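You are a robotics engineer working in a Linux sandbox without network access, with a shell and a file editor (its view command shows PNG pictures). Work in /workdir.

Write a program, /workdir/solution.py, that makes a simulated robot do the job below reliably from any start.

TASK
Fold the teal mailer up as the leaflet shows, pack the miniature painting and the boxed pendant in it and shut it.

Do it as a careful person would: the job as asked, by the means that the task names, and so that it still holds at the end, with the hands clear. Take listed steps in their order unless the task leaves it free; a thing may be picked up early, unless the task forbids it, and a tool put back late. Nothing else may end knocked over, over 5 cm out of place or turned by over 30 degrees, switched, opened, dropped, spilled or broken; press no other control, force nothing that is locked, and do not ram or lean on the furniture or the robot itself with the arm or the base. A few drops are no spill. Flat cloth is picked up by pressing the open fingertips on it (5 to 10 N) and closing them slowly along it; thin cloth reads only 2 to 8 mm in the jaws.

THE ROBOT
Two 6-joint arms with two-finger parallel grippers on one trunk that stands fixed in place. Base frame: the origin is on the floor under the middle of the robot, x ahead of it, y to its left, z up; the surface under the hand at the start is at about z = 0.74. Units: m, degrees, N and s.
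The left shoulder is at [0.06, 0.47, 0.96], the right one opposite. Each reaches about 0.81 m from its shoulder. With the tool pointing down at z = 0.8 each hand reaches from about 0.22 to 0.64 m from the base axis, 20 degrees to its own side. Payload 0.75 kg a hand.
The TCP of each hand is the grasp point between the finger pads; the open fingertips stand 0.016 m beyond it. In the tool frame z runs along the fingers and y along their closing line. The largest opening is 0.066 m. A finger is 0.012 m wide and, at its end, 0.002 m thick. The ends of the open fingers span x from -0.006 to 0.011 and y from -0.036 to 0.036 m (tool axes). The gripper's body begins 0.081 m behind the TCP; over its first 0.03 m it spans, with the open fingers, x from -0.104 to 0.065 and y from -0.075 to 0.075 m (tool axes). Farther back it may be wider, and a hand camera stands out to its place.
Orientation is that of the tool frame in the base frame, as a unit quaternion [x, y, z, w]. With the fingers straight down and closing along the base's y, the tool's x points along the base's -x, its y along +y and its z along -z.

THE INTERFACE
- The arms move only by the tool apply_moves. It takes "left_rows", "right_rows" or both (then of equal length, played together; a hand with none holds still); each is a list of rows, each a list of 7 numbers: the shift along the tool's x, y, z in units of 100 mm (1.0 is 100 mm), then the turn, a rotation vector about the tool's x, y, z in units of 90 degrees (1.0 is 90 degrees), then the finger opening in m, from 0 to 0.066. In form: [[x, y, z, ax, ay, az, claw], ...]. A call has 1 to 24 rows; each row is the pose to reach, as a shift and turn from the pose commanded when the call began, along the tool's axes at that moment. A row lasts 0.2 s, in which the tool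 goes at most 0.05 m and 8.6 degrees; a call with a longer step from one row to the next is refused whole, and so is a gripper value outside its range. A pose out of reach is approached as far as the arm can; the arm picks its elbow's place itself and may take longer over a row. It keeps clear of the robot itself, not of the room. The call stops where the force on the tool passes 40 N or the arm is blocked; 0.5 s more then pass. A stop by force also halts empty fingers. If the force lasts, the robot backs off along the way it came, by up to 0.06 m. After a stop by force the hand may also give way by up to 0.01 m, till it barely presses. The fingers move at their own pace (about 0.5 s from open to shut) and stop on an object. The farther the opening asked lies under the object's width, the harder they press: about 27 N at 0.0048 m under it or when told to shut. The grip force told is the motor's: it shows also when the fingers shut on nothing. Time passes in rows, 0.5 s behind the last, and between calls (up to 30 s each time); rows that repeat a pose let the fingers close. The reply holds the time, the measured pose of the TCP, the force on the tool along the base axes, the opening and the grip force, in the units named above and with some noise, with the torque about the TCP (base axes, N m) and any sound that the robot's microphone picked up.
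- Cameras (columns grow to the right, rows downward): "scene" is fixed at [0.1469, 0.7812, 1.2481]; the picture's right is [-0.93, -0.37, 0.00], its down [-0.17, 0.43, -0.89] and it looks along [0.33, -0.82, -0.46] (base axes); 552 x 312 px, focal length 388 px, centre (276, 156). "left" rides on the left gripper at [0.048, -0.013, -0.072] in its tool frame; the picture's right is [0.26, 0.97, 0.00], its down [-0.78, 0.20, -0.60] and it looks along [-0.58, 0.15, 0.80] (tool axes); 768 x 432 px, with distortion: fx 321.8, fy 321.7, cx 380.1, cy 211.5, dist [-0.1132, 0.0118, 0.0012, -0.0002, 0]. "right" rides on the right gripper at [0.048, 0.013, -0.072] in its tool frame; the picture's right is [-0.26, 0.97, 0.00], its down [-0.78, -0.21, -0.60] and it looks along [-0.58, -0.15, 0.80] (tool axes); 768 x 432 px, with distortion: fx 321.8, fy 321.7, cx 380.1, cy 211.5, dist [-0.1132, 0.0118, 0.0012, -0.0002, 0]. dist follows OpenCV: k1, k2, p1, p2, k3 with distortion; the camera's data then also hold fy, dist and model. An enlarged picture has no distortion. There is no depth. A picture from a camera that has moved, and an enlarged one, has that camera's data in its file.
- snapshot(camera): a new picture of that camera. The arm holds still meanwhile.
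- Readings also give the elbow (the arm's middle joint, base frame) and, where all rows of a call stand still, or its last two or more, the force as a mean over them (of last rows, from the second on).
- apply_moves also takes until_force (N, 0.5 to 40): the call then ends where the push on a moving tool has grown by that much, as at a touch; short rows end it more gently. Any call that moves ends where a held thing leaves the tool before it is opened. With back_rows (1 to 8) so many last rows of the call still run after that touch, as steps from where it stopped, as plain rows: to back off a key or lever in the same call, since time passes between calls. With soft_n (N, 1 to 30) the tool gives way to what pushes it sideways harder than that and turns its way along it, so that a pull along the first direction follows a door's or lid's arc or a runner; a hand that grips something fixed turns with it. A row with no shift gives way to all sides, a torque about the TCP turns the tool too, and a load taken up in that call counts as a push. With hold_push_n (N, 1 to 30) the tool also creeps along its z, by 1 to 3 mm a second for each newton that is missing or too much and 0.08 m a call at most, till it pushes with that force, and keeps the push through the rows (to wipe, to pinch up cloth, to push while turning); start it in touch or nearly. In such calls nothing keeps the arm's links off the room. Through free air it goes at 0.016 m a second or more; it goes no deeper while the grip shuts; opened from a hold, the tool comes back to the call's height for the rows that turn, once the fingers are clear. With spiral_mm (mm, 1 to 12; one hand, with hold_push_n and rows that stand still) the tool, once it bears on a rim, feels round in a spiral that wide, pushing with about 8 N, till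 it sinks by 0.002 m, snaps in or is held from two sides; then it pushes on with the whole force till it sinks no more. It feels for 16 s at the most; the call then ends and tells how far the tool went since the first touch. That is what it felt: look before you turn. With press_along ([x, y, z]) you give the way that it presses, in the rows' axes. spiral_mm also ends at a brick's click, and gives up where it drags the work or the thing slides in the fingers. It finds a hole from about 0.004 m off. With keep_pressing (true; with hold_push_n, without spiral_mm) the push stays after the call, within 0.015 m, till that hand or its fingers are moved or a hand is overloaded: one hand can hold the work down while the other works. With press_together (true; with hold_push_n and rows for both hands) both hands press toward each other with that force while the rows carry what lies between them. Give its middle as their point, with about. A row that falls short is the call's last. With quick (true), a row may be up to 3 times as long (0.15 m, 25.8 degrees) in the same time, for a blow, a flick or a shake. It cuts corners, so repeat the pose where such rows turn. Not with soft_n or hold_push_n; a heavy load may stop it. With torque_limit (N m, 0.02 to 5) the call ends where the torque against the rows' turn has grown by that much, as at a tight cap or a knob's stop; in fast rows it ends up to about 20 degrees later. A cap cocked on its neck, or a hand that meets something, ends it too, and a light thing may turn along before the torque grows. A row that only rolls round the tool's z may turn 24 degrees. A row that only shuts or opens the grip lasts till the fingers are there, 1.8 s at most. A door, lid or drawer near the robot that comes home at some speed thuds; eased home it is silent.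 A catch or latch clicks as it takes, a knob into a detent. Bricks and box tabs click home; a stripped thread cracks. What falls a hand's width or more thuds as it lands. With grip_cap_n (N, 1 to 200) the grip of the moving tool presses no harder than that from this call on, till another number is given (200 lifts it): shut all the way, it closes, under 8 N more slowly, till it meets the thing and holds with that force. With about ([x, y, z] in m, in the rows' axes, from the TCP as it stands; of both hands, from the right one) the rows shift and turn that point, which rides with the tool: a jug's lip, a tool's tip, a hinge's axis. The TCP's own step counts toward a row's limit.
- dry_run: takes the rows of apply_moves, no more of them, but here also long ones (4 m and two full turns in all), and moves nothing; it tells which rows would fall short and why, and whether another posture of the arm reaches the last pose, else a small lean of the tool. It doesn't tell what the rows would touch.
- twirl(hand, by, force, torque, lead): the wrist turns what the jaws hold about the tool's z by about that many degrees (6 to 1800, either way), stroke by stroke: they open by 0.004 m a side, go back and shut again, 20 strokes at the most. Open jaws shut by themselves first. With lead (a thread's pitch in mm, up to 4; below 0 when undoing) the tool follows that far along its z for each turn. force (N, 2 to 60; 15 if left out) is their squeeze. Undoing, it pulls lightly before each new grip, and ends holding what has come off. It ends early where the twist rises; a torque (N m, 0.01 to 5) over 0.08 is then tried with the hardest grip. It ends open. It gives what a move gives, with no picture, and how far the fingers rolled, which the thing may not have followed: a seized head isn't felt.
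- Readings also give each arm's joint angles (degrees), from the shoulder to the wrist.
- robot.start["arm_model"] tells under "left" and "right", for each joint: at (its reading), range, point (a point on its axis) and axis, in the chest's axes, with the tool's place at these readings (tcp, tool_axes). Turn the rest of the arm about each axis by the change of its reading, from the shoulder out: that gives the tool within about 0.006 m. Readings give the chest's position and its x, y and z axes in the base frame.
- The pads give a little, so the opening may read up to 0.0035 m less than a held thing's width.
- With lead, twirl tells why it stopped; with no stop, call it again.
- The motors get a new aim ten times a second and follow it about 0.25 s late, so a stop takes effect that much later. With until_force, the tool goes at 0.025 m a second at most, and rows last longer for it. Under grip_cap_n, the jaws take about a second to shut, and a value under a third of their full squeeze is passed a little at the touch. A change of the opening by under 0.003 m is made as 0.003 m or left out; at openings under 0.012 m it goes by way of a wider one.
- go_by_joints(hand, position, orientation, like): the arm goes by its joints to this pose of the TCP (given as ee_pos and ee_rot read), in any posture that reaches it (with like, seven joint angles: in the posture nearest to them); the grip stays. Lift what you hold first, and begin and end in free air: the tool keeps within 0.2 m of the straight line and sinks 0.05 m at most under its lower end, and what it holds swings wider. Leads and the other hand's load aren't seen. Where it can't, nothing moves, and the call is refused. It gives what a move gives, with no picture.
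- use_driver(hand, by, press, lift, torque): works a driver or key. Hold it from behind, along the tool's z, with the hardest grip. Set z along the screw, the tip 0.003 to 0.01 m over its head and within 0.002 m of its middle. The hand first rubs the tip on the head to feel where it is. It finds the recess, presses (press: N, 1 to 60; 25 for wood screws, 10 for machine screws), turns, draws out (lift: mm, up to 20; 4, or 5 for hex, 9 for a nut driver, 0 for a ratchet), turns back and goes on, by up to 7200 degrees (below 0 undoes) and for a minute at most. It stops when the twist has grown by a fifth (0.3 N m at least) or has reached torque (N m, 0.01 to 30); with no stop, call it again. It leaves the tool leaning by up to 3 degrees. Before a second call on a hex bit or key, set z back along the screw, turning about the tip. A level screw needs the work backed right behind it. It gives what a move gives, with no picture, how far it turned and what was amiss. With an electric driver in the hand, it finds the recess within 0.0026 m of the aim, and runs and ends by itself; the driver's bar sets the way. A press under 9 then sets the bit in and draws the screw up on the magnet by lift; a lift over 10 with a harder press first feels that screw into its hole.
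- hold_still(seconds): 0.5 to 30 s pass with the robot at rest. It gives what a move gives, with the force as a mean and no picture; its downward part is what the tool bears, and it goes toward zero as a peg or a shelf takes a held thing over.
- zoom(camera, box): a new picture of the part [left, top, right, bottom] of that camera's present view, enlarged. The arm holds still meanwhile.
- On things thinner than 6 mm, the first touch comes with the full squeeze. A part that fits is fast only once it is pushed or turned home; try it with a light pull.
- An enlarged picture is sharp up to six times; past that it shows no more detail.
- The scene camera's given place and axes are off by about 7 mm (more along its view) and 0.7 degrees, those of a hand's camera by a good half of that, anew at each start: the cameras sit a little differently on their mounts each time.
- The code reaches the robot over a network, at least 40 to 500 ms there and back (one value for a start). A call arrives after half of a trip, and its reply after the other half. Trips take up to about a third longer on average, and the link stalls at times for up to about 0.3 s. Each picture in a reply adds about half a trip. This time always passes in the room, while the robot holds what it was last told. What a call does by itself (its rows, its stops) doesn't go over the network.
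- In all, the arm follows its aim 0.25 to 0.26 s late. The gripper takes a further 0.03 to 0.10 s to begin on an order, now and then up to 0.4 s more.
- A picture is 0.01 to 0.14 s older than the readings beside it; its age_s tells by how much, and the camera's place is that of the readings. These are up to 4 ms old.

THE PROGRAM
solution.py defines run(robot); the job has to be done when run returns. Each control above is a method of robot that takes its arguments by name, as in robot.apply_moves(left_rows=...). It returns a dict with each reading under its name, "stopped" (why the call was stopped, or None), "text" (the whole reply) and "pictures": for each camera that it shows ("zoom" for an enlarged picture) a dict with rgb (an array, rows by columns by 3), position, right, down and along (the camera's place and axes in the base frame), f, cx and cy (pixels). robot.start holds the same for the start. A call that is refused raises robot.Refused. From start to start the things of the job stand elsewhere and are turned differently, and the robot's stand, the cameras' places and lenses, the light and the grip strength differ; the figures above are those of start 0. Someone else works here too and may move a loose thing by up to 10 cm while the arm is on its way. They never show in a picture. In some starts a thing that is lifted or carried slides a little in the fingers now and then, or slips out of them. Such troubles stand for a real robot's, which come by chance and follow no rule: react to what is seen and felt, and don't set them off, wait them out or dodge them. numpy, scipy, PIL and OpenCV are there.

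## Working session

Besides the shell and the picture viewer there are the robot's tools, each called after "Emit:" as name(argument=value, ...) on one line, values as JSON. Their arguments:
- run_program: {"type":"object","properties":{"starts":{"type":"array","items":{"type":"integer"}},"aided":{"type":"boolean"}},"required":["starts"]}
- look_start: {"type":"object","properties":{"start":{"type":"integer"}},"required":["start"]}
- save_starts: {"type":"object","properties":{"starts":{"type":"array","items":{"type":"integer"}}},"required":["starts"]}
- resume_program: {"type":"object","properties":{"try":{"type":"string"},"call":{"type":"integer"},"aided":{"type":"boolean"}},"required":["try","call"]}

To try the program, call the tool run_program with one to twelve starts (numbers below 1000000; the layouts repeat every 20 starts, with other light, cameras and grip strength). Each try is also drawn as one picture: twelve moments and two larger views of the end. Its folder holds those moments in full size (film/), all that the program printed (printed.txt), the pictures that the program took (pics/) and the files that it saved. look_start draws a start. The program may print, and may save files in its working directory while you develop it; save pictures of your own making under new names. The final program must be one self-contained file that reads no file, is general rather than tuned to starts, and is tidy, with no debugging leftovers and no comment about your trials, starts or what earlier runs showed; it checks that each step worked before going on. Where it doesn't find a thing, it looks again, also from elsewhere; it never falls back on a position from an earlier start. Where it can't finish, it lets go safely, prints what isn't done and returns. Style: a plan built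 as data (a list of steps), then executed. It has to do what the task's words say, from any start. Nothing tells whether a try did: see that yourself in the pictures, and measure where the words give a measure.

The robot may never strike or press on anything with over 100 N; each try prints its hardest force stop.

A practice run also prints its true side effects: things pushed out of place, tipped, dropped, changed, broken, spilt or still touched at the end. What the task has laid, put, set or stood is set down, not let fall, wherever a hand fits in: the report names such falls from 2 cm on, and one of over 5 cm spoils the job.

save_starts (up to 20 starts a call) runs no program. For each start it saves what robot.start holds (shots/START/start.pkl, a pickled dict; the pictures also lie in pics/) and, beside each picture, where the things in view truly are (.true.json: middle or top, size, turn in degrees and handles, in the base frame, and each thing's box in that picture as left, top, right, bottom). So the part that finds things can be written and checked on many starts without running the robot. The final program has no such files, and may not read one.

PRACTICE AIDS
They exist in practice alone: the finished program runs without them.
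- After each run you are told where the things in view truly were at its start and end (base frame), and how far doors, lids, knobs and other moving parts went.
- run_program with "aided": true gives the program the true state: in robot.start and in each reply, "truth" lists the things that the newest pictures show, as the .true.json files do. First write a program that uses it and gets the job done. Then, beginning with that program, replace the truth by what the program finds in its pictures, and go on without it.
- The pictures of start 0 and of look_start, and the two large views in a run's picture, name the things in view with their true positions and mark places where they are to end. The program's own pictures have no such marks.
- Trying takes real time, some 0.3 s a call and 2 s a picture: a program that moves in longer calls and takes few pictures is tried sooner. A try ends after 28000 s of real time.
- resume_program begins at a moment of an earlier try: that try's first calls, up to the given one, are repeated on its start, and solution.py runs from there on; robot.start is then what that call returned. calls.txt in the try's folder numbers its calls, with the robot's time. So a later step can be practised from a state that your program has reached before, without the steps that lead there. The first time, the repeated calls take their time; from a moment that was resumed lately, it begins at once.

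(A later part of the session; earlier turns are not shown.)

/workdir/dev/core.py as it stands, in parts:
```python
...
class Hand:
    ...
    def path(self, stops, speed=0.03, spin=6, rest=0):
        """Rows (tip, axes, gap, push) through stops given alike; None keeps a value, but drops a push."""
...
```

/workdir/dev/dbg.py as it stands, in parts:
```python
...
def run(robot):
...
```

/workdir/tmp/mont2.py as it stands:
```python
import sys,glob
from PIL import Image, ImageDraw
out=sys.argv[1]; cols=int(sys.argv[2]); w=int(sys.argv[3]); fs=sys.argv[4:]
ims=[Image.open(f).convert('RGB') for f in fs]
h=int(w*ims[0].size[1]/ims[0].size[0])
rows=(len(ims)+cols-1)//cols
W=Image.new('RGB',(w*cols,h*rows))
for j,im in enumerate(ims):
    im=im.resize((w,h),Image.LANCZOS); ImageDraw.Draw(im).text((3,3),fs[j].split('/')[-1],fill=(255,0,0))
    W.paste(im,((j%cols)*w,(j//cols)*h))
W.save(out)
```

```bash
cd /workdir && for s in 29 34; do echo == $s; awk '/STEP 30/{p=1} p' runs/054_start$s/log.txt | cut -c1-170 | head -120; done
```

```text
== 29
 644  1233 STEP 30 pack the boxed pendant True x1 [363 6 -89] bw=90 fw=90 lbe=89 lfe=89 liw=90 llw=95 low=90 lwt=90 l=2 rbe=89 rfe=89 riw=88 rlw=95 row=90 rwt=92
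 644  1233 ACT bend the tuck flap
 645  1238   mv  r [150.  20. 240.] e[-0.   1.2  0.6] g30 [363 6 -89] 
 646  1240   mv  r [ 24.  47. 230.] e[ 2.9 -0.3 -0.5] g30 [363 6 -89] 
 647  1241   mv  r [  5.  48. 182.] e[ 0.6  0.2 -0.1] g30 [363 6 -89] 
 648  1242   mv  r [  5.  48. 182.] e[ 1.2 -0.5 -1.9] g2 [363 6 -89] 
 649  1244   mv  r [  5.  48. 182.] e[ 1.1 -0.3 -2. ] g2 f[ 0.  0. -6.] [363 6 -89] 
 650  1246   mv  r [  5.  27. 177.] e[-1.9 -4.8 -3.7] g2 f[ 0.  0. -6.] b[29.  0. 11.] [370 9 -89] l=15 tf=18
 651  1248   mv  r [  5.  20. 168.] e[-2.4 -5.8 -2.9] g2 f[ 0.  0. -6.] [370 9 -89] tf=49
 652  1250   mv  r [  5.  18. 158.] e[-3.6 -2.9 -1.6] g2 f[ 0.  0. -6.] [373 9 -89] tf=77
 654  1256   mv  r [  5.  23. 173.] e[0.8 1.8 0.2] g2 m[-43.   2.  10.] [370 6 -90 TILT 1] l=7 tf=44
 655  1257   mv  r [  5.  23. 173.] e[-0.5  0.2 -0.4] g20 [370 5 -90] l=4 tf=43
 656  1258   mv  r [ 26. -20. 204.] e[-1.1 -3.5 -1.8] g20 [370 5 -90] 
 657  1260   mv  r [126. -20. 224.] e[-2.1 -0.4 -1.2] g20 [370 5 -90] 
 659  1267   mv  r [195. -48. 170.] e[-3.  -2.5 -0.9] g66 [370 5 -90] 
 662  1267 LOOK True ['195/202', '252/274', '170/244'] [375.   -5.9 -90.8] l=3 tf=43 off [  5.  -10.9  -0.8] liw 87/90 rlw 98/95
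 662  1267 STEP 31 bend the tuck flap True x1 [370 5 -90] bw=91 fw=90 lbe=89 lfe=89 liw=90 llw=95 low=90 lwt=90 l=5 rbe=90 rfe=89 riw=88 rlw=95 row=90 rwt=92 tf=43
 662  1267 ACT shut the lid
 664  1279   mv  l [170.  70. 100.] e[-0.6 -3.   0.9] g0 [370 5 -90] 
 665  1280   mv  l [100.  85.  55.] e[-2.3 -2.   0.6] g0 [370 5 -90] 
 667  1280 LOOK True ['193/196', '194/263'] [375.   -3.9 -90.8]  off [ 5.  -8.9 -0.8] liw 87/90
 668  1282   mv  l [ 8. 70. 45.] e[-1.4  0.4 -1.6] g0 [370 5 -90] 
 669  1284   mv  l [ 8. 56. 45.] e[0.4 1.8 0.1] g0 [370 5 -90] 
 670  1285   mv  l [ 8. 56. 45.] e[0.3 1.8 0.3] g0 [370 5 -90] 
 672  1285 LOOK True ['183/187', '188/245'] [374.9  -4.  -90.8]  off [ 4.9 -9.  -0.8] liw 87/90
 673  1289   mv  r [132.   8. 240.] e[-0.2 -0.3  1.5] g66 [370 5 -90] 
 674  1291   mv  r [ 12.   8. 240.] e[ 1.6 -0.8  1.5] g66 [370 5 -90] 
 675  1292   mv  r [  2.   8. 198.] e[3.1 2.3 1. ] g66 [370 5 -90] 
 676  1293   mv  r [  2.  -4. 178.] e[-1.1 -1.4  1.3] g66 f[-0. -1. -1.] [370 5 -90] l=9 tf=58
 677  1295   mv  r [  2. -10. 162.] e[-1.2 -1.1 -2.4] g60 f[-0.  0. -4.] [370 5 -90] l=11 tf=83
 678  1296   mv  r [  2. -11. 146.] e[-1.5 -3.  -1.4] g51 f[ 1. -2. -4.] [370 5 -90] l=15 tf=98
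 679  1298   mv  r [  2. -12. 134.] e[-1.4 -1.1  1.1] g45 f[ 2. -0. -3.] [370 5 -90] l=17 tf=109
 680  1298   mv  r [  2. -16. 131.] e[-0.8  0.6  0.7] g45 f[ 2. -0. -3.] [370 5 -90] tf=112
 681  1300   mv  r [  2. -26. 120.] e[0.4 4.6 2. ] g46 f[ 3.  0. -3.] [370 5 -90] l=21 tf=116
 682  1301   mv  r [  2. -34. 106.] e[0.9 5.  2. ] g46 f[ 4. -0. -3.] [370 5 -90] l=30 tf=118
 683  1303   mv  r [  2. -38.  94.] e[ 2.7 12.2  7.4] g47 f[ 4. -1. -3.] [361 5 -89] l=22 tf=120
 684  1304   mv  r [  2. -39.  86.] e[ 2.9 13.4  8. ] g45 f[ 4. -1. -6.] m[-43.   4.  10.] [360 5 -89] l=26 tf=125
 685  1305   mv  r [  2. -40.  80.] e[ 2.6 15.1  2.3] g43 f[ 3. -1. -7.] [360 5 -89] l=34 tf=130
 686  1306   mv  r [  2. -42.  74.] e[ 2.7 16.8  5.7] g43 f[ 4. -1. -4.] [360 5 -89] l=36
 686  1306 TROUBLE shut the lid: the right hand is held up
 687  1308   mv  r [ 5. -7. 89.] e[-1.5  4.4  3.5] g43 [350 7 -89] l=20 tf=108
 688  1310   mv  r [ 5. -7. 89.] e[-1.8  4.4  4. ] g66 [350 7 -89] l=15 tf=74
 689  1312   mv  r [ 23. -39. 149.] e[-1.8 -0.6 -4.3] g66 [344 4 -92] 
 690  1316   mv  r [197. -52. 170.] e[-3.7 -0.5 -2.4] g66 m[-37.   2.  10.] b[31.  1. 11.] [345 -8 -93] 
 691  1318   mv  [345 -8 -93] 
 692  1320   mv  [345 -8 -93] 
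 694  1330   mv  [345 -8 -93] 
 697  1330 LOOK True ['202/230', '229/254', '138/205'] [349.1 -19.3 -93.6] l=14 tf=74 off [  4.1 -11.3  -0.6]
 697  1330 ACT shut the lid
 699  1344   mv  l [170.  70. 100.] e[ 1.9 -0.1  1.4] g0 [345 -8 -93] 
 700  1346   mv  l [100.  85.  55.] e[-4.1 -0.5 -0.8] g0 [345 -8 -93] 
 702  1346 LOOK True ['236/257', '145/208'] [349.3 -17.4 -93.5]  off [ 4.3 -9.4 -0.5] liw 87/90
 703  1348   mv  l [ 8. 70. 45.] e[0.4 0.5 0.2] g0 [345 -8 -93] 
 704  1349   mv  l [ 8. 56. 45.] e[1.9 0.7 1.4] g0 [345 -8 -93] 
 705  1351   mv  l [ 8. 56. 45.] e[1.9 0.5 1.5] g0 [345 -8 -93] 
 707  1351 LOOK True ['220/244', '131/190'] [349.2 -17.5 -93.5]  off [ 4.2 -9.5 -0.5] liw 87/90 rlw 91/95
 708  1355   mv  r [132. -22. 208.] e[-0.5 -1.  -0.4] g66 [345 -8 -93] 
 709  1357   mv  r [ 12. -22. 208.] e[-0.7 -1.4  1.2] g66 [345 -8 -93] 
 710  1358   mv  r [  2. -22. 166.] e[ 1.9  0.7 -1.1] g66 [345 -8 -93] 
 711  1359   mv  r [  2. -27. 149.] e[ 0.9  1.1 -0.3] g62 f[ 0.  1. -4.] [345 -8 -93] l=19 tf=84
 712  1360   mv  r [  2. -25. 133.] e[ 0.7 -2.2 -6.8] g52 f[-0. -0. -5.] [345 -8 -93] l=25 tf=104
 713  1362   mv  r [  2. -24. 122.] e[ 0.5 -0.4 -5. ] g46 f[ 1. -0. -0.] [345 -8 -93] tf=116
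 714  1363   mv  r [  2. -25. 120.] e[ 1.1  0.3 -4.4] g46 f[ 3. -1. -0.] [345 -8 -93] 
 715  1364   mv  r [  2. -33. 106.] e[2.8 4.3 1.2] g46 f[ 4. -1. -0.] [345 -9 -93] l=31 tf=118
 716  1366   mv  r [  2. -37.  94.] e[1.  6.6 4.3] g44 f[ 2. -0. -1.] [344 -9 -93] l=36 tf=122
 717  1368   mv  r [  2. -38.  86.] e[ 0.3  2.5 -2.2] g43 f[ 2. -0. -3.] [345 -9 -93] l=49
 718  1370 NOTE ['stopped in row 3 (right hand): the held thing left the tool; the commanded pose is now the measured one']
 719  1370   mv  r [  2. -39.  80.] e[ 1.8  2.  -2. ] g41 f[ 4. -1.  0.] [344 -11 -93] l=56
 720  1372 NOTE ['stopped in row 1 (right hand): the held thing left the tool; the commanded pose is now the measured one']
 721  1373   mv  r [  2. -41.  74.] e[3.2 1.4 0.5] g41 f[ 4. -1.  1.] [344 -12 -93] l=59 tf=121
 722  1375   mv  r [  2. -42.  70.] e[3.  2.  1.6] g40 f[ 1.  1. -1.] [344 -12 -93] l=63
 723  1376 NOTE ['stopped in row 2 (right hand): the held thing left the tool; the commanded pose is now the measured one']
 724  1377   mv  r [  2. -46.  68.] e[3.  6.9 1.7] g37 f[ 0.  3. -2.] [344 -12 -93] l=66 tf=125
 725  1379   mv  r [ 2. -9. 74.] e[ 2.1  1.9 -1.3] g66 f[ 0. -1. -4.] m[-39.   2.  10.] [337 -12 -94] l=79 tf=99
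 726  1380   mv  r [  2. -10.  67.] e[ 1.9  1.3 -0.3] g66 f[-1. -1. -5.] [337 -12 -94] l=86 tf=94
 727  1381   mv  r [  2. -11.  62.] e[1.9 1.9 0.4] g66 f[-2.  0. -6.] [337 -12 -94] l=91 tf=88
 728  1382   mv  r [  2. -11.  61.] e[1.9 2.1 1.1] g65 f[  0.   0. -10.] [337 -12 -94] 
 730  1394   mv  r [  2. -11. 141.] e[ 3.4  2.5 -0.3] g66 [337 -12 -94] 
 731  1397   mv  r [184. -18. 170.] e[-0.6 -1.6 -1.3] g66 [337 -12 -94] 
 732  1400   mv  l [170.  70. 100.] e[ 1.6 -0.6  3.2] g0 [337 -12 -94] 
 734  1410   mv  l [215. -43. 170.] e[ 0.3 -1.4  2. ] g66 [337 -12 -94] 
 737  1410 LOOK True ['269/293', '249/254', '184/187'] [341.4 -21.8 -94.6] l=88 tf=87 off [ 4.4 -9.8 -0.6] lwt 92/90 liw 87/90 rlw 91/95
 737  1410 STEP 32 shut the lid True x2 [337 -12 -94] bw=91 fw=89 lbe=90 lfe=89 liw=90 llw=94 low=90 lwt=90 l=92 rbe=90 rfe=90 riw=88 rlw=95 row=90 rwt=91 tf=88
== 34
 672  1200 STEP 30 pack the boxed pendant True x1 [358 5 -89] bw=90 fw=90 lbe=89 lfe=89 liw=90 llw=94 low=90 lwt=90 rbe=89 rfe=89 riw=88 rlw=95 row=90 rwt=91
 672  1200 ACT bend the tuck flap
 673  1204   mv  r [150.  20. 240.] e[-1.2 -2.3 -0.6] g30 [358 5 -89] 
 674  1205   mv  r [ 24.  54. 230.] e[ 1.5 -2.3  0.2] g30 [358 5 -89] 
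 675  1206   mv  r [  5.  54. 182.] e[-0.4  0.5  1. ] g30 [358 5 -89] 
 676  1208   mv  r [  5.  54. 182.] e[-0.7 -0.2 -0.9] g2 [358 5 -89] 
 677  1209   mv  r [  5.  54. 182.] e[-0.6  1.1 -0.9] g2 f[ 0.  0. -6.] [358 5 -89] 
 678  1211   mv  r [  5.  33. 178.] e[-1.  -1.6 -0.8] g2 f[ 0.  0. -6.] [358 5 -89] l=7 tf=25
 679  1212   mv  r [  5.  25. 170.] e[-1.9 -0.4 -0.3] g2 f[ 0.  0. -6.] [359 5 -90 TILT 1] tf=57
 680  1214   mv  r [  5.  23. 160.] e[-2.5 -0.1 -0.4] g2 f[ 0.  0. -6.] [360 6 -90] tf=85
 682  1220   mv  r [  5.  28. 174.] e[-0.1  3.3 -0. ] g2 [359 3 -90] l=3 tf=48
 683  1221   mv  r [  5.  28. 174.] e[-0.1  3.1  0.1] g20 [359 3 -90] 
 684  1222   mv  r [ 26. -13. 208.] e[-1.5  0.9 -3.4] g20 [359 3 -90] 
 685  1224   mv  r [126. -13. 228.] e[ 0.1  3.3 -2.2] g20 [359 3 -90] 
 687  1230   mv  r [202. -46. 170.] e[-1.5  2.2 -1.5] g66 [359 3 -90] 
 690  1230 LOOK True ['239/245', '263/273', '239/256'] [366.4   0.5 -90.3] l=-0 tf=47 off [ 7.4 -2.5 -0.3] liw 87/90 llw 99/94
 690  1230 STEP 31 bend the tuck flap True x1 [359 3 -90] bw=90 fw=90 lbe=89 lfe=89 liw=90 llw=94 low=90 lwt=90 rbe=89 rfe=89 riw=88 rlw=95 row=90 rwt=91 tf=47
 690  1230 ACT shut the lid
 692  1241   mv  l [170.  70. 100.] e[-0.8 -1.6  1.5] g0 [359 3 -90] 
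 693  1243   mv  l [100.  85.  55.] e[-1.7 -1.2  2.6] g0 [359 3 -90] 
 695  1243 LOOK True ['219/225', '214/229'] [366.7   2.7 -90.3]  off [ 7.7 -0.3 -0.3] liw 87/90 rlw 99/95
 696  1244   mv  l [ 8. 70. 45.] e[-0.2 -0.4  0.5] g0 [359 3 -90] 
 697  1246   mv  l [ 8. 56. 45.] e[ 2.2  1.6 -3.2] g0 [359 3 -90] 
 698  1247   mv  l [ 8. 56. 45.] e[ 2.2  1.5 -2.9] g0 [359 3 -90] 
 700  1247 LOOK True ['190/196', '218/234'] [366.5   2.6 -90.4]  off [ 7.5 -0.4 -0.4] liw 87/90 rlw 100/95
 701  1250   mv  r [132.  16. 241.] e[ 0.8 -0.8 -1.5] g66 [359 3 -90] 
 702  1252   mv  r [ 12.  16. 241.] e[-0.4 -0.7  1. ] g66 [359 3 -90] 
 703  1253   mv  r [  2.  16. 199.] e[0.7 0.  0.4] g66 [359 3 -90] 
 704  1254   mv  r [  2.   6. 181.] e[0.5 0.5 2.7] g66 f[-0. -1. -1.] [359 3 -90] l=4 tf=58
 705  1256   mv  r [  2.  -1. 166.] e[ 0.5 -1.4 -1.1] g62 f[-1.  0. -5.] [359 3 -90] l=7 tf=80
 706  1257   mv  r [  2.  -4. 150.] e[-0.6 -3.8 -1.3] g50 f[-2. -1. -6.] [359 4 -90] l=10 tf=98
 707  1258   mv  r [  2.  -5. 139.] e[-0.6 -0.7  0.5] g45 f[-2.  1. -5.] [359 4 -90] tf=110
 708  1259   mv  r [  2. -15. 131.] e[-0.3  2.4  0.4] g45 f[-2.  2. -6.] [358 4 -90] l=13 tf=113
 709  1260   mv  r [  2. -24. 120.] e[0.5 4.8 3.5] g46 f[-1.  2. -5.] [358 4 -90] l=18 tf=115
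 710  1262   mv  r [  2. -32. 106.] e[0.6 4.4 3.5] g46 f[-1.  2. -6.] [358 4 -90] l=28 tf=117
 711  1263   mv  r [  2. -36.  94.] e[0.8 3.1 1.8] g43 f[-1.  2. -7.] [358 3 -90] l=40 tf=120
 712  1264   mv  r [  2. -37.  86.] e[1.2 4.  3.6] g42 f[-1.  2. -7.] [357 3 -90] l=44 tf=123
 713  1265   mv  r [  2. -39.  80.] e[ 0.2  1.9 -1.7] g42 f[-3.  2. -7.] [357 3 -90] l=54
 714  1266 NOTE ['stopped in row 2 (right hand): the held thing left the tool; the commanded pose is now the measured one']
 715  1267   mv  r [  2. -40.  74.] e[ 1.  -0.3 -3.3] g41 f[-1.  1. -5.] m[-45.   8.  10.] [357 2 -90] l=62
 716  1268   mv  r [  2. -41.  70.] e[1.5 1.4 0.6] g40 f[ 0.  1. -2.] [356 2 -90] tf=122
 717  1270 NOTE ['stopped in row 2 (right hand): the held thing left the tool; the commanded pose is now the measured one']
 718  1271   mv  r [  2. -46.  68.] e[2.  6.6 2. ] g36 f[-0.  3. -2.] [356 1 -90] l=65 tf=126
 719  1272   mv  r [ 2. -9. 74.] e[ 3.7  1.9 -0.6] g66 f[ 0. -1. -4.] [351 1 -90] l=77 tf=100
 720  1274   mv  r [  2. -10.  67.] e[1.7 2.2 4.8] g66 f[-2.  0. -6.] [350 2 -90] l=79
 721  1275   mv  r [  2. -10.  62.] e[-1.1  3.6  9.5] g66 f[ -4.   3. -10.] [351 5 -90] 
 722  1276   mv  r [  2. -10.  61.] e[-1.1  3.7 10.5] g66 f[  0.   0. -10.] [351 5 -90] 
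 724  1287   mv  r [  2. -10. 141.] e[3.9 2.3 1.4] g66 m[-43.   9.  10.] [349 5 -90] 
 725  1291   mv  r [203. -45. 170.] e[-0.6 -0.3  0.4] g66 [349 5 -90] 
 726  1294   mv  l [170.  70. 100.] e[ 0.7 -1.8  4.6] g0 [349 5 -90] 
 728  1304   mv  l [197. -48. 170.] e[ 0.  -0.5  2.4] g66 [349 5 -90] 
 731  1304 LOOK True ['62/150', '203/212', '190/197'] [355.4   1.4 -90.4] l=78 tf=103 off [ 6.4 -3.6 -0.4] lwt 92/89 liw 87/90 rlw 100/95
 731  1304 ACT shut the lid
 733  1317   mv  l [170.  70. 100.] e[-0.9 -1.4  2.3] g0 [349 5 -90] 
 734  1319   mv  l [100.  85.  55.] e[-1.8 -1.8  2.3] g0 [349 5 -90] 
 736  1319 LOOK True ['177/190', '190/198'] [356.7   3.9 -90.3]  off [ 7.7 -1.1 -0.3] tf 103/99 lwt 92/89 liw 87/90 rlw 100/95
 737  1320   mv  l [ 8. 70. 45.] e[ 0.1 -0.4  0.3] g0 [349 5 -90] 
 738  1322   mv  l [ 8. 56. 45.] e[ 1.6  0.9 -2.1] g0 [349 5 -90] 
 739  1323   mv  l [ 8. 56. 45.] e[ 1.6  1.3 -1.6] g0 [349 5 -90] 
 741  1323 LOOK True ['167/183', '160/167'] [356.6   3.7 -90.3]  off [ 7.6 -1.3 -0.3] tf 103/99 lwt 92/89 liw 87/90 rlw 100/95
 742  1326   mv  r [132. -10. 123.] e[ 0.5 -1.1 -0.5] g66 [349 5 -90] 
 743  1328   mv  r [ 12. -10. 123.] e[ 1.9 -0.5 -0.1] g66 [349 5 -90] 
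 744  1329   mv  r [  2. -10.  81.] e[1.3 1.1 0.2] g66 [349 5 -90] 
 745  1330   mv  r [ 2. -9. 74.] e[-1.  -2.  -2.4] g66 f[ 0. -1. -4.] [349 5 -90] l=82 tf=97
 746  1331   mv  r [  2. -11.  67.] e[-0.9 -1.6 -1.8] g66 f[ 1. -1. -3.] [349 5 -90] l=88 tf=92
 747  1332   mv  r [  2. -11.  62.] e[-0.4 -1.5 -0.5] g66 f[ 3. -1. -3.] [349 5 -90] l=91 tf=88
 748  1334   mv  r [  2. -11.  61.] e[-0.3 -1.2 -0.2] g66 f[  0.   0. -10.] [349 5 -90] 
 750  1345   mv  r [  2. -11. 141.] e[ 0.4  1.1 -0.1] g66 b[25.  2. 11.] [349 5 -90] 
 751  1348   mv  r [204. -36. 170.] e[-2.6  0.3 -1.2] g66 [349 5 -90] 
 752  1351   mv  l [170.  70. 100.] e[1.9 1.1 0. ] g0 [349 5 -90] 
 754  1361   mv  l [196. -38. 170.] e[ 1.8  1.8 -3. ] g66 [349 5 -90] 
 757  1361 LOOK True ['139/146', '189/196', '151/157'] [356.8   2.  -90.4] l=85 tf=90 off [ 7.8 -3.  -0.4] lwt 92/89 liw 87/90 llw 96/93 rlw 100/95
 757  1361 STEP 32 shut the lid True x2 [349 5 -90] bw=91 fw=89 lbe=90 lfe=89 liw=90 llw=93 low=90 lwt=89 l=92 rbe=90 rfe=89 riw=88 rlw=95 row=90 rwt=91 tf=88
```

```bash
cd /workdir && for s in 20 21 22 26 29 30 31 34; do echo == $s; awk '/STEP 28/{p=1} /STEP 30/{exit} p' runs/054_start$s/log.txt | grep -E "[mb]\[|ITEM|ACT|TROUBLE" | cut -c1-190 | grep -vE "ITEM.*\['[0-9]+/[0-9]+', " ; done
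```

```text
== 20
 519   954 ITEM miniature painting True ['86/123'] [452.8 257.   89.7] (array([450., 258., 748.]), -90.0, 0)
 519   954 ACT pack the miniature painting
 534   974   mv  l [ 31. -30.  90.] e[ 0.7  1.5 -1.2] g46 m[-30. -34.  93.] [365 3 -87] 
 535   975   mv  l [31. -6. 76.] e[ 1.2  3.6 -0.3] g46 m[-31.  -8.  80.] [365 3 -87] 
 536   977   mv  l [31. -1. 20.] e[ 3.5 -1.6 -1.7] g46 m[-33.  -8.  22.] [365 3 -87] 
 537   978   mv  l [31. -1.  8.] e[ 1.2 -0.2  1.8] g46 m[-31.  -3.  12.] [361 3 -86 TILT 1] 
 538   981   mv  l [31. -1.  8.] e[1.6 0.1 2.1] g55 m[-29.  -1.  10.] [359 5 -86] 
 541   984 ITEM miniature painting True ['111/126'] [357.   38.3 -84.4] (array([355.,  36., 751.]), -84.0, 0)
 547   990 ITEM boxed pendant True ['47/83'] [ 353.8 -326.2  -17.4] (array([ 349., -319.,  749.]), -107.0, 0)
 547   990 ACT pack the boxed pendant
 561  1007   mv  r [ 31. -30.  90.] e[ 1.3  0.4 -1.3] g51 b[ 34. -28.  93.] [358 7 -86] 
 562  1008   mv  r [31. -6. 76.] e[1.2 2.9 0.9] g51 b[33. -6. 81.] [361 6 -85] 
 563  1009   mv  r [31. -1. 20.] e[-0.3 -0.9  0.6] g51 b[30. -5. 24.] [361 5 -85] 
 564  1011   mv  r [31. -1.  8.] e[-1.   1.5  2.1] g51 b[29. -3. 14.] [361 5 -85] 
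 565  1014   mv  r [31. -1.  8.] e[-1.1  1.5  2.1] g56 m[-45.   2.  10.] b[26. -2. 11.] [360 2 -84] 
 568  1017 ITEM boxed pendant True ['104/104'] [362.4 -22.5 -86. ] (array([361., -24., 752.]), -86.0, 0)
== 21
 519   998 ITEM miniature painting False ['10/10'] [401.9 317.7 -86.5] (array([398., 318., 748.]), -85.0, 0)
 525  1013 ACT pack the miniature painting
 539  1030   mv  l [ 31. -30.  90.] e[ 3.7  2.4 -0.4] g46 m[-36. -35.  92.] [376 2 -83] 
 540  1031   mv  l [31. -6. 76.] e[ 1.5  3.4 -0.1] g46 m[-35. -10.  78.] [376 2 -83] 
 541  1033   mv  l [31. -1. 20.] e[ 2.2 -0.4 -1.1] g46 m[-36.  -7.  21.] [375 2 -82] 
 542  1034   mv  l [31. -1.  8.] e[1.2 2.  1.7] g46 m[-34.  -2.  10.] [373 3 -82 TILT 1] 
 543  1037   mv  l [31. -1.  8.] e[1.  2.4 0. ] g55 m[-29.   0.  10.] [368 7 -82] 
 546  1040 ITEM miniature painting True ['111/126'] [363.9  36.1 -79.5] (array([363.,  37., 751.]), -79.0, 0)
 552  1046 ITEM boxed pendant True ['26/103'] [ 444.  -249.2   89.9] (array([ 439., -256.,  749.]), -90.0, 0)
 552  1046 ACT pack the boxed pendant
 566  1064   mv  r [ 31. -30.  90.] e[ 3.  -0.8 -1.3] g51 b[ 31. -30.  92.] [368 7 -82] 
 567  1065   mv  r [31. -6. 76.] e[ 2.1  2.  -0.7] g51 b[30. -2. 78.] [368 7 -82] 
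 568  1067   mv  r [31. -1. 20.] e[-1.7 -1.   1.6] g51 b[26. -3. 25.] [370 7 -81] 
 569  1068   mv  r [31. -1.  8.] e[-4.9  1.6  8.6] g51 b[25. -3. 20.] [372 9 -81] 
 570  1071   mv  r [31. -1.  8.] e[-4.2  2.6  4.4] g56 m[-36.   3.  10.] b[26. -1. 11.] [370 9 -79] 
 573  1074 ITEM boxed pendant True ['104/104'] [374.2 -19.  -81.8] (array([373., -18., 752.]), -82.0, 0)
== 22
 690  1525 ITEM miniature painting True ['65/127'] [433.5 396.9 -79.3] (array([434., 404., 748.]), -78.0, 0)
 690  1525 ACT pack the miniature painting
 693  1532 TROUBLE pack the miniature painting: the miniature painting is not under the hand
 701  1543 ITEM miniature painting True ['58/126'] [435.1 396.  -79.2] (array([434., 404., 748.]), -78.0, 0)
 701  1543 ACT pack the miniature painting
 715  1567   mv  l [ 31. -30.  90.] e[ 1.4 -1.6 -0.1] g47 m[-34. -33.  93.] [383 10 -89] 
 716  1568   mv  l [31. -6. 76.] e[1.4 4.3 0.1] g47 m[-34.  -4.  79.] [383 10 -89] 
 717  1571   mv  l [31. -1. 20.] e[ 0.8 -0.2 -0.6] g47 m[-34.  -3.  22.] [383 10 -89] 
 718  1572   mv  l [31. -1.  8.] e[0.3 1.5 0.2] g47 m[-33.  -1.  11.] [383 10 -89] 
 719  1576   mv  l [31. -1.  8.] e[-2.   2.2  0.2] g55 m[-27.   0.  10.] [380 14 -90] 
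 722  1580 ITEM miniature painting True ['116/125'] [378.6  39.8 -87. ] (array([380.,  41., 751.]), -87.0, 0)
 728  1587 ITEM boxed pendant False ['3/3'] [ 444.5 -259.8   90.1] (array([ 443., -259.,  749.]), -90.0, 0)
 734  1606 ACT pack the boxed pendant
 748  1627   mv  r [ 31. -30.  90.] e[ 3.  -0.5  0.7] g51 b[ 36. -28.  92.] [380 14 -90] 
 749  1628   mv  r [31. -6. 76.] e[ 1.1  3.4 -0.4] g51 b[33. -1. 77.] [381 13 -90] 
 750  1630   mv  r [31. -1. 20.] e[-1.2  0.6  1. ] g51 b[31. -1. 22.] [382 13 -89] 
 751  1632   mv  r [31. -1.  8.] e[-5.   2.2  8.2] g51 b[28.  1. 18.] [383 14 -89] 
 752  1635   mv  r [31. -1.  8.] e[-4.9  2.   8.3] g56 m[-37.   2.  10.] b[25.  2. 11.] [381 11 -88] 
 755  1638 ITEM boxed pendant True ['104/104'] [381.9 -16.2 -89.1] (array([383., -15., 752.]), -89.0, 0)
== 26
 547   998 ITEM miniature painting True ['78/126'] [454.6 254.   89.3] (array([453., 262., 748.]), -91.0, 0)
 547   998 ACT pack the miniature painting
 561  1016   mv  l [ 31. -30.  90.] e[ 1.4  0.8 -0.7] g46 m[-32. -33.  93.] [371 5 -87] 
 562  1016   mv  l [31. -6. 76.] e[ 2.8  3.1 -0.1] g46 m[-34.  -7.  80.] [371 5 -87] 
 563  1018   mv  l [31. -1. 20.] e[ 1.5 -0.7 -1.2] g46 m[-32.  -6.  23.] [371 5 -87] 
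 564  1020   mv  l [31. -1.  8.] e[0.4 2.5 1.9] g46 m[-32.  -1.  11.] [369 5 -87 TILT 2] 
 565  1022   mv  l [31. -1.  8.] e[-2.2  2.7  1.7] g54 m[-29.   1.   9.] [366 5 -87] 
 568  1025 ITEM miniature painting True ['113/126'] [363.1  31.7 -84.3] (array([364.,  36., 751.]), -84.0, 0)
 574  1032 ITEM boxed pendant False ['13/13'] [ 443.6 -261.8   90. ] (array([ 442., -258.,  749.]), -90.0, 0)
 580  1046 ACT pack the boxed pendant
 594  1062   mv  r [ 31. -30.  90.] e[ 2.8 -0.8 -0.7] g51 b[ 35. -30.  92.] [366 7 -87] 
 595  1063   mv  r [31. -6. 76.] e[ 1.3  3.7 -0.8] g51 b[33. -2. 78.] [367 6 -86] 
 596  1065   mv  r [31. -1. 20.] e[-0.  -0.1  2.1] g51 b[32. -2. 25.] [368 6 -86] 
 597  1067   mv  r [31. -1.  8.] e[-0.8  1.   3. ] g51 b[32. -2. 14.] [368 6 -85] 
 598  1069   mv  r [31. -1.  8.] e[-1.   2.8  3.5] g56 m[-43.   3.  10.] b[28.  0. 11.] [366 3 -84] 
 601  1072 ITEM boxed pendant True ['104/104'] [369.4 -28.7 -85.6] (array([369., -25., 752.]), -86.0, 0)
== 29
 582  1138 ITEM miniature painting False ['19/26'] [448.5 263.7  89.9] (array([437., 276., 748.]), -89.0, 0)
 588  1154 ACT pack the miniature painting
 602  1172   mv  l [ 31. -30.  90.] e[ 4.   1.9 -1.5] g47 m[-34. -29.  91.] [366 10 -92] 
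 603  1173   mv  l [31. -6. 76.] e[1.1 3.3 0.2] g47 m[-32.  -4.  79.] [366 10 -92] 
 604  1175   mv  l [31. -1. 20.] e[-2.3  0.5  1.9] g47 m[-29.  -2.  25.] [366 10 -92] 
 605  1177   mv  l [31. -1.  8.] e[-3.6  1.4  3.4] g47 m[-27.  -1.  14.] [366 10 -92] 
 606  1179   mv  l [31. -1.  8.] e[-4.5  3.   3.7] g55 m[-27.   0.  10.] [366 10 -92] 
 609  1182 ITEM miniature painting True ['114/124'] [370.7  26.2 -90.3] (array([367.,  37., 751.]), -89.0, 0)
 616  1191 ITEM boxed pendant True ['0/104'] [ 460.3 -371.7   90.1] (array([ 457., -366.,  749.]), -89.0, 0)
 616  1191 ACT pack the boxed pendant
 631  1214   mv  r [ 31. -30.  90.] e[ 2.8 -0.3 -2.4] g51 b[ 34. -30.  88.] [366 10 -92] 
 632  1215   mv  r [31. -6. 76.] e[-1.7  1.6 -0.2] g51 b[30. -4. 76.] [366 10 -92] 
 633  1217   mv  r [31. -1. 20.] e[3.4 0.4 4. ] g51 b[34.  0. 25.] [366 9 -92] 
 634  1219   mv  r [31. -1.  8.] e[1.6 1.1 4.3] g51 b[32. -0. 13.] [366 8 -91] 
 635  1221   mv  r [31. -1.  8.] e[-0.3  3.   4.3] g56 m[-43.   4.  10.] b[28.  2. 11.] [363 6 -89] 
 638  1225 ITEM boxed pendant True ['104/104'] [368.5 -33.4 -91.4] (array([365., -23., 752.]), -91.0, 0)
== 30
 692  1219 ITEM miniature painting True ['70/122'] [433.9 272.1  89.4] (array([426., 278., 748.]), -90.0, 0)
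 692  1219 ACT pack the miniature painting
 706  1234   mv  l [ 31. -30.  90.] e[2.3 1.3 0.5] g47 m[-34. -32.  95.] [390 -18 -101] 
 707  1235   mv  l [31. -6. 76.] e[2.7 2.3 0.9] g47 m[-35.  -7.  81.] [390 -18 -101] 
 708  1237   mv  l [31. -1. 20.] e[-1.2 -0.7 -0.1] g47 m[-32.  -4.  24.] [390 -18 -101] 
 709  1238   mv  l [31. -1.  8.] e[-1.6  2.   2. ] g47 m[-31.  -0.  12.] [390 -18 -100 TILT 2] 
 710  1242   mv  l [31. -1.  8.] e[-1.7  2.4  2.1] g55 m[-30.   2.  10.] [388 -16 -100] 
 711  1243   mv  l [ 31. -25.  95.] e[-1.4 -2.2 -0.7] g55 m[-30.   0.  10.] [388 -15 -101] 
 713  1245 ITEM miniature painting True ['96/109'] [402.6  15.4 -98.6] (array([394.,  14., 751.]), -99.0, 0)
 720  1253 ITEM boxed pendant False ['0/0'] [ 446.  -260.1   90.2] (array([ 436., -261.,  749.]), -90.0, 0)
 726  1267 ACT pack the boxed pendant
 740  1282   mv  r [ 31. -30.  90.] e[ 1.   0.1 -1.4] g51 b[ 33. -29.  91.] [388 -15 -101] 
 741  1283   mv  r [31. -6. 76.] e[ 1.5  3.6 -0.2] g51 b[34. -2. 78.] [388 -15 -100] 
 742  1284   mv  r [31. -1. 20.] e[ 0.2 -1.1  0.2] g51 b[32. -2. 23.] [388 -16 -100] 
 743  1286   mv  r [31. -1.  8.] e[ 0.7 -0.9  1.2] g51 b[30. -1. 12.] [387 -18 -99] 
 744  1288   mv  r [31. -1.  8.] e[-0.6  0.9  0.9] g55 m[-49.   8.  10.] b[27. -1. 11.] [385 -19 -97] 
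 747  1292 ITEM boxed pendant True ['99/104'] [387.7 -45.4 -99. ] (array([380., -47., 752.]), -99.0, 0)
== 31
 578  1311 ITEM miniature painting True ['62/124'] [411.9 306.7  90. ] (array([406., 309., 748.]), -90.0, 0)
 578  1311 ACT pack the miniature painting
 592  1336   mv  l [ 31. -30.  90.] e[ 2.4 -0.3 -0.8] g47 m[-33. -32.  92.] [374 1 -92] 
 593  1337   mv  l [31. -6. 76.] e[2.5 3.3 0.7] g47 m[-34.  -5.  79.] [374 1 -92] 
 594  1340   mv  l [31. -1. 20.] e[-1.3  0.   0.1] g47 m[-30.  -3.  22.] [374 1 -92] 
 595  1342   mv  l [31. -1.  8.] e[-2.9  1.7  2. ] g47 m[-29.  -1.  12.] [374 1 -92] 
 596  1344   mv  l [31. -1.  8.] e[-4.1  2.1  1.6] g55 m[-27.   0.  10.] [373 1 -92] 
 599  1348 ITEM miniature painting True ['116/126'] [376.6  30.7 -90.2] (array([373.,  29., 751.]), -90.0, 0)
 605  1356 ITEM boxed pendant False ['0/0'] [ 445.3 -258.8   90.1] (array([ 439., -261.,  749.]), -90.0, 0)
 611  1375 ACT pack the boxed pendant
 625  1398   mv  r [ 31. -30.  90.] e[2.9 0.7 0.2] g51 b[ 37. -27.  94.] [373 2 -92] 
 626  1399   mv  r [31. -6. 76.] e[-0.1  2.8  0.1] g51 b[34. -1. 80.] [373 2 -92] 
 627  1402   mv  r [31. -1. 20.] e[-0.3 -2.4  0.1] g51 b[32. -1. 24.] [373 1 -91] 
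 628  1404   mv  r [31. -1.  8.] e[-1.7 -1.3  3. ] g51 b[31. -0. 15.] [373 1 -91] 
 629  1406   mv  r [31. -1.  8.] e[-2.9  0.5  2.6] g56 m[-40.   2.  10.] b[25. -0. 11.] [372 -3 -90] 
 632  1410 ITEM boxed pendant True ['104/104'] [375.5 -28.  -90.9] (array([372., -29., 752.]), -91.0, 0)
== 34
 588  1077 ITEM miniature painting False ['11/26'] [382.9 382.4  90. ] (array([372., 384., 748.]), -90.0, 0)
 594  1091 ACT pack the miniature painting
 601  1100 TROUBLE pack the miniature painting: the miniature painting has been moved
 610  1113 ITEM miniature painting False ['0/10'] [396.8 349.3  88.5] (array([407., 314., 748.]), -92.0, 0)
 616  1128 ACT pack the miniature painting
 631  1148   mv  l [ 31. -30.  90.] e[ 2.5 -0.2 -2. ] g46 m[-36. -29.  91.] [363 6 -90] 
 632  1148   mv  l [31. -6. 76.] e[ 2.1  3.3 -1.1] g46 m[-36.  -2.  78.] [363 6 -90] 
 633  1150   mv  l [31. -1. 20.] e[-0.6 -0.1  0.5] g46 m[-33.   0.  23.] [363 6 -90] 
 634  1152   mv  l [31. -1.  8.] e[-2.   3.4  2.9] g46 m[-31.   3.  14.] [363 6 -90] 
 635  1154   mv  l [31. -1.  8.] e[-2.8  3.   2.5] g55 m[-28.   5.  10.] [361 9 -91] 
 638  1157 ITEM miniature painting True ['115/126'] [372.   35.5 -91. ] (array([365.,  39., 751.]), -90.0, 0)
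 645  1165 ITEM boxed pendant True ['39/105'] [ 443.4 -251.6   90. ] (array([ 436., -255.,  749.]), -89.0, 0)
 645  1165 ACT pack the boxed pendant
 659  1182   mv  r [ 31. -30.  90.] e[ 3.4  0.2 -0.6] g51 b[ 35. -29.  92.] [360 10 -91] 
 660  1183   mv  r [31. -6. 76.] e[ 2.6  2.9 -0.1] g51 b[34. -2. 78.] [360 10 -91] 
 661  1184   mv  r [31. -1. 20.] e[-0.  -2.  -0.9] g51 b[31. -2. 22.] [360 10 -91] 
 662  1186   mv  r [31. -1.  8.] e[-1.2 -1.   1.8] g51 b[30. -1. 12.] [360 10 -91] 
 663  1189   mv  r [31. -1.  8.] e[-2.5  0.8  1.4] g56 m[-43.   9.  10.] b[24. -0. 11.] [358 5 -89] 
 666  1192 ITEM boxed pendant True ['104/104'] [365.6 -21.9 -92.4] (array([358., -19., 752.]), -92.0, 0)
```

```bash
cd /workdir && ls runs/054_start30 | head -60; ls runs/054_start30/pics | tail -20; sed -n 740,750p runs/054_start30/calls.txt | cut -c1-200
```

```text
calls.txt
film
film.png
log.txt
pics
printed.txt
room.png
solution.py
state1.pkl
state10.pkl
state11.pkl
state12.pkl
state13.pkl
state14.pkl
state15.pkl
state16.pkl
state17.pkl
state18.pkl
state19.pkl
state2.pkl
state20.pkl
state21.pkl
state22.pkl
state23.pkl
state24.pkl
state25.pkl
state26.pkl
state27.pkl
state28.pkl
state29.pkl
state3.pkl
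state30.pkl
state31.pkl
state32.pkl
state4.pkl
state5.pkl
state6.pkl
state7.pkl
state8.pkl
state9.pkl
views.pkl
805_right.json
805_right.png
808_zoom.json
808_zoom.png
809_left.json
809_left.png
810_right.json
810_right.png
827_zoom.json
827_zoom.png
828_left.json
828_left.png
829_right.json
829_right.png
845_zoom.json
845_zoom.png
846_left.json
846_left.png
847_right.json
847_right.png
740 1281.9 s apply_moves
741 1282.7 s apply_moves
742 1284.4 s apply_moves
743 1286.1 s apply_moves
744 1288.4 s apply_moves
745 1290.2 s apply_moves
746 1291.5 s apply_moves
747 1291.5 s snapshot
748 1293.1 s apply_moves
749 1297.7 s apply_moves
750 1297.7 s zoom
```

```bash
cd /workdir && ls runs/054_start30/pics | grep -E "^7[0-5]" | tr '\n' ' '; python3 tmp/mont2.py tmp/m.png 2 700 runs/054_start30/pics/713_left.png runs/054_start30/pics/747_right.png runs/054_start34/pics/638_left.png runs/054_start34/pics/666_right.png
```

```text
706_zoom.json 706_zoom.png 707_right.json 707_right.png 711_zoom.json 711_zoom.png 712_left.json 712_left.png 713_right.json 713_right.png 716_zoom.json 716_zoom.png 717_left.json 717_left.png 722_zoom.json 722_zoom.png 723_left.json 723_left.png 742_zoom.json 742_zoom.png 743_left.json 743_left.png 746_zoom.json 746_zoom.png 747_left.json 747_left.png 748_right.json 748_right.png 749_zoom.json 749_zoom.png 751_left.json 751_left.png 752_zoom.json 752_zoom.png 754_left.json 754_left.png 755_zoom.json 755_zoom.png Traceback (most recent call last):
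  File "/workdir/tmp/mont2.py", line 4, in <module>
    ims=[Image.open(f).convert('RGB') for f in fs]
         ~~~~~~~~~~^^^
    fp = builtins.open(filename, "rb")
FileNotFoundError: [Errno 2] No such file or directory: 'runs/054_start30/pics/713_left.png'
```

View /workdir/tmp/m.png

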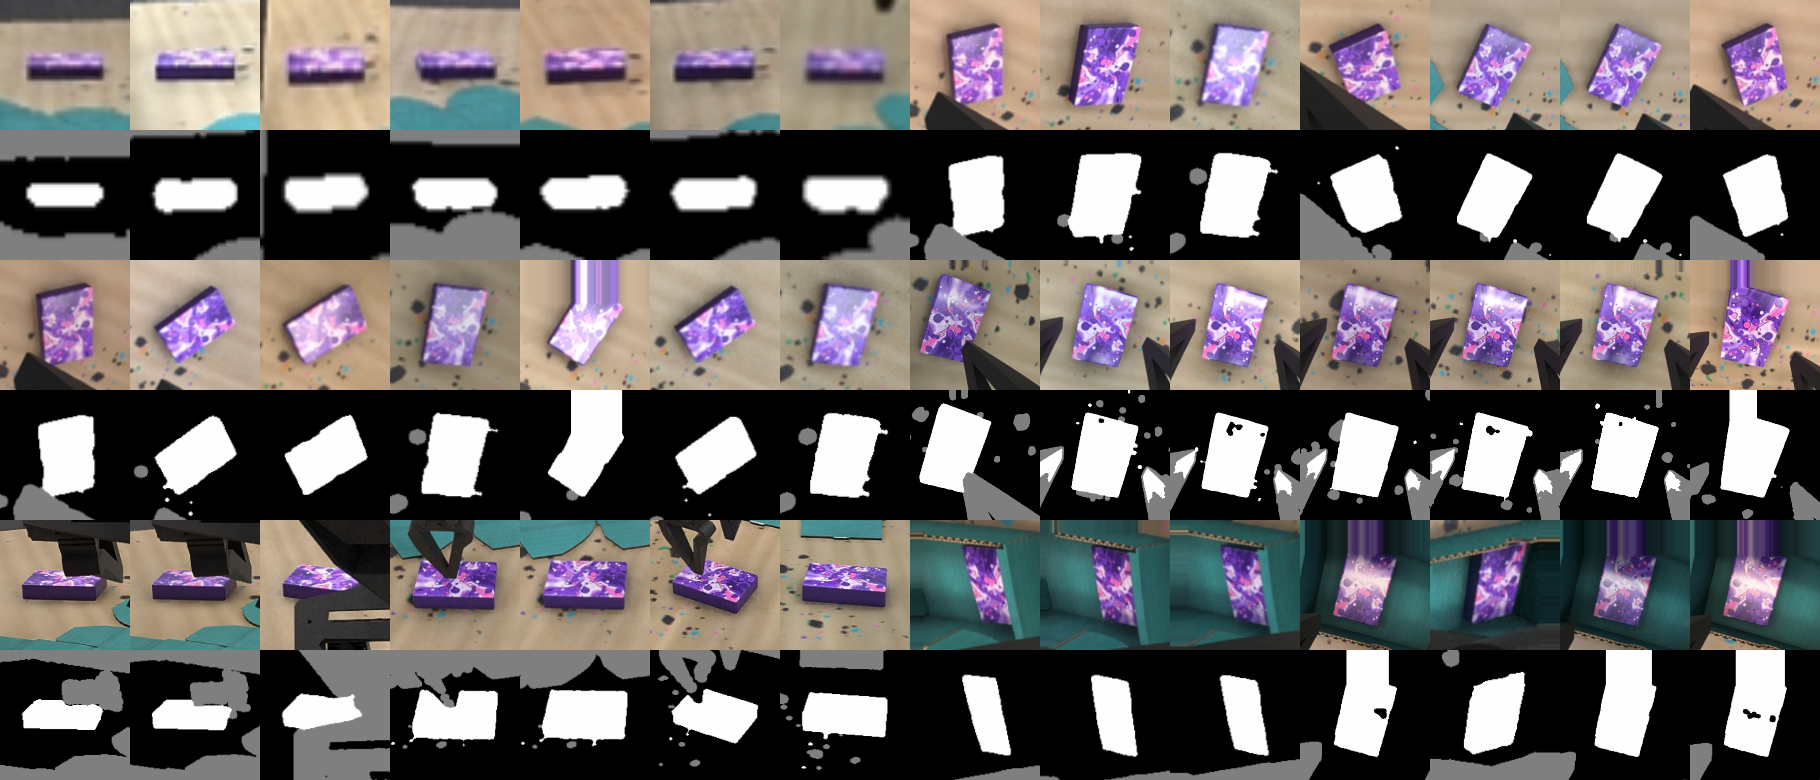

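```bash
cd /workdir && cat dev/off.py; cat tmp/t19.py; python3 tmp/t19.py runs/054_start30 runs/054_start34 2>&1 | tail
```

```text
# offline replay of logged looks:  exec(open('/workdir/dev/off.py').read()); R=Run('048_start6')
exec(open('/workdir/dev/vt.py').read()); exec(open('/workdir/dev/bench.py').read())
import json,os
def short(n): return ''.join(w[0] for w in n.split())
class Run:
    def __init__(s,name):
        s.d=d=f'/workdir/runs/{name}'; s.name=name; s.log=pickle.load(open(d+'/views.pkl','rb'))
        S=pickle.load(open(max(glob.glob(d+'/state*.pkl'),key=os.path.getmtime),'rb'))
        calls=[int(l.split()[0]) for l in open(d+'/calls.txt') if l.split()[3] in('snapshot','zoom')]
        pics=sorted((p for p in glob.glob(d+'/pics/*.png') if not os.path.basename(p).startswith('000')),key=lambda p:int(os.path.basename(p).split('_')[0]))
        s.pic=dict(zip(calls,pics)); s.trim={a:h['trim'] for a,h in S['hands'].items()}; s.trim[0]=S['plain']['scene_trim']; s.S=S
        J=s.J=Bench.__new__(Bench); J.mailer=Thing('mailer',teal,3,mailer_parts(),cut=True)
        J.items={i.name:i for i in(Item('miniature painting',purple,51,76,17),Item('boxed pendant',pink,52,52,18))}
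        J.hands={a:Hand(a) for a in HAND_OF}
        for h in J.hands.values(): h.box=Frame(J.mailer,h.side)
    def view(s,v):
        p=s.pic[v['n']]; P=json.load(open(p[:-3]+'json')); P['rgb']=cv2.imread(p)[...,::-1].copy(); return View(P,s.trim[v['side']],H(v['side'],v['q']))
    def entry(s,n): return [e for e in s.log if e['n']==n][-1]
    def setup(s,e):
        J=s.J; V=[s.view(v) for v in e['views']]
        if e['kind']=='mailer': J.mailer.state[:]=e['before']; J.doubts=dict(e['doubts']); J.loose=set(e['loose'])
        else:
            J.mailer.state[:]=[x for x in s.log if x['kind']=='mailer' and x['n']<=e['n']][-1]['after']; J.items[e['thing']].state[:]=e['before']
        return V
    def truth(s,e):
        M=s.J.mailer
        for n in M.names[1:]:
            if n in e['truth']: M.bend([n],e['truth'][n]['now'])
import pickle,numpy as np,sys
for s in sys.argv[1:]:
    L=pickle.load(open(f'/workdir/runs/{s}/views.pkl','rb')); o=''
    for e in L:
        if e['kind']=='item' and len(e['views'])==1 and e['views'][0]['side']:
            T=e['truth']; m=T['teal mailer']; a=np.radians(m['yaw']); R=np.array([[np.cos(a),np.sin(a)],[-np.sin(a),np.cos(a)]])
            o+=f" |{e['n']}"
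            for n in ('miniature painting','boxed pendant'):
                p=R@(np.array(T[n]['centre'][:2])-m['centre'][:2])*1000
                if abs(p[0])<90: o+=f" {n[0]}({p[0]:.0f},{p[1]:.0f},{(T[n]['yaw']-m['yaw']+45)%90-45:.0f})"
    print(s,o[:200])
Traceback (most recent call last):
  File "/workdir/tmp/t19.py", line 3, in <module>
    L=pickle.load(open(f'/workdir/runs/{s}/views.pkl','rb')); o=''
                  ~~~~^^^^^^^^^^^^^^^^^^^^^^^^^^^^^^^^^^^^^
FileNotFoundError: [Errno 2] No such file or directory: '/workdir/runs/runs/054_start30/views.pkl'
```

```bash
cd /workdir && python3 tmp/t19.py $(cd runs; ls -d 052* 054*) | grep '|'; cat > tmp/t41.py <<'E'
import sys,glob,os,subprocess
fs=[]
for a in sys.argv[1:]:
    r,n=a.split(':'); d='/workdir/runs/'+r
    calls=[int(l.split()[0]) for l in open(d+'/calls.txt') if l.split()[3] in('snapshot','zoom')]
    pics=sorted((p for p in glob.glob(d+'/pics/*.png') if not os.path.basename(p).startswith('000')),key=lambda p:int(os.path.basename(p).split('_')[0]))
    fs.append(dict(zip(calls,pics))[int(n)])
subprocess.run(['python3','tmp/mont2.py','tmp/m.png','2','700',*fs])
E
python3 tmp/t41.py 054_start30:713 054_start30:747 054_start34:638 054_start34:666
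```

```text
052_start12  |548 m(-30,1,0) |569 m(-30,1,0) |590 m(-30,1,0) |611 m(-30,1,0) |632 m(-30,1,0) |653 m(-30,1,0) |674 m(-30,1,0) |695 m(-30,1,0)
052_start15  |544 m(-27,5,0) |564 m(-27,5,0) |584 m(-27,5,0) |617 m(-28,6,1)
052_start16  |559 m(-29,2,1) |606 m(-50,9,-6) b(27,2,-1)
052_start18  |583 m(-27,1,1) |666 m(-40,5,-1) b(26,5,-1)
052_start19  |570 m(-28,2,2) |598 m(-40,5,0) b(26,4,-2)
052_start23  |587 m(-28,-1,2) |621 m(-38,1,0) b(27,-1,-1)
052_start25  |580 m(-29,5,1) |608 m(-40,11,-2) b(28,2,-1)
052_start28  |562 m(-30,2,1) |590 m(-49,9,-7) b(27,3,-1)
052_start30  |640 m(-31,0,2) |660 m(-31,0,2) |680 m(-31,0,2) |700 m(-31,0,2) |720 m(-31,0,2) |740 m(-31,0,2) |760 m(-31,0,2) |780 m(-31,0,2)
052_start7  |533 m(-30,-1,1) |561 m(-47,5,-2) b(28,3,-1)
054_start20  |541 m(-29,-1,2) |568 m(-45,2,-2) b(26,-2,-2)
054_start21  |546 m(-30,-1,3) |573 m(-35,2,1) b(27,-2,-3)
054_start22  |722 m(-27,0,3) |755 m(-37,2,2) b(26,1,-1)
054_start26  |568 m(-29,-0,3) |601 m(-43,3,0) b(28,0,-2)
054_start29  |609 m(-27,0,3) |638 m(-43,4,0) b(29,1,-2)
054_start30  |713 m(-30,0,2) |747 m(-49,8,-5) b(28,-2,-2)
054_start31  |599 m(-27,-1,2) |632 m(-40,2,0) b(26,-0,-1)
054_start34  |638 m(-29,4,1) |666 m(-43,9,-7) b(24,-0,-3)
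```

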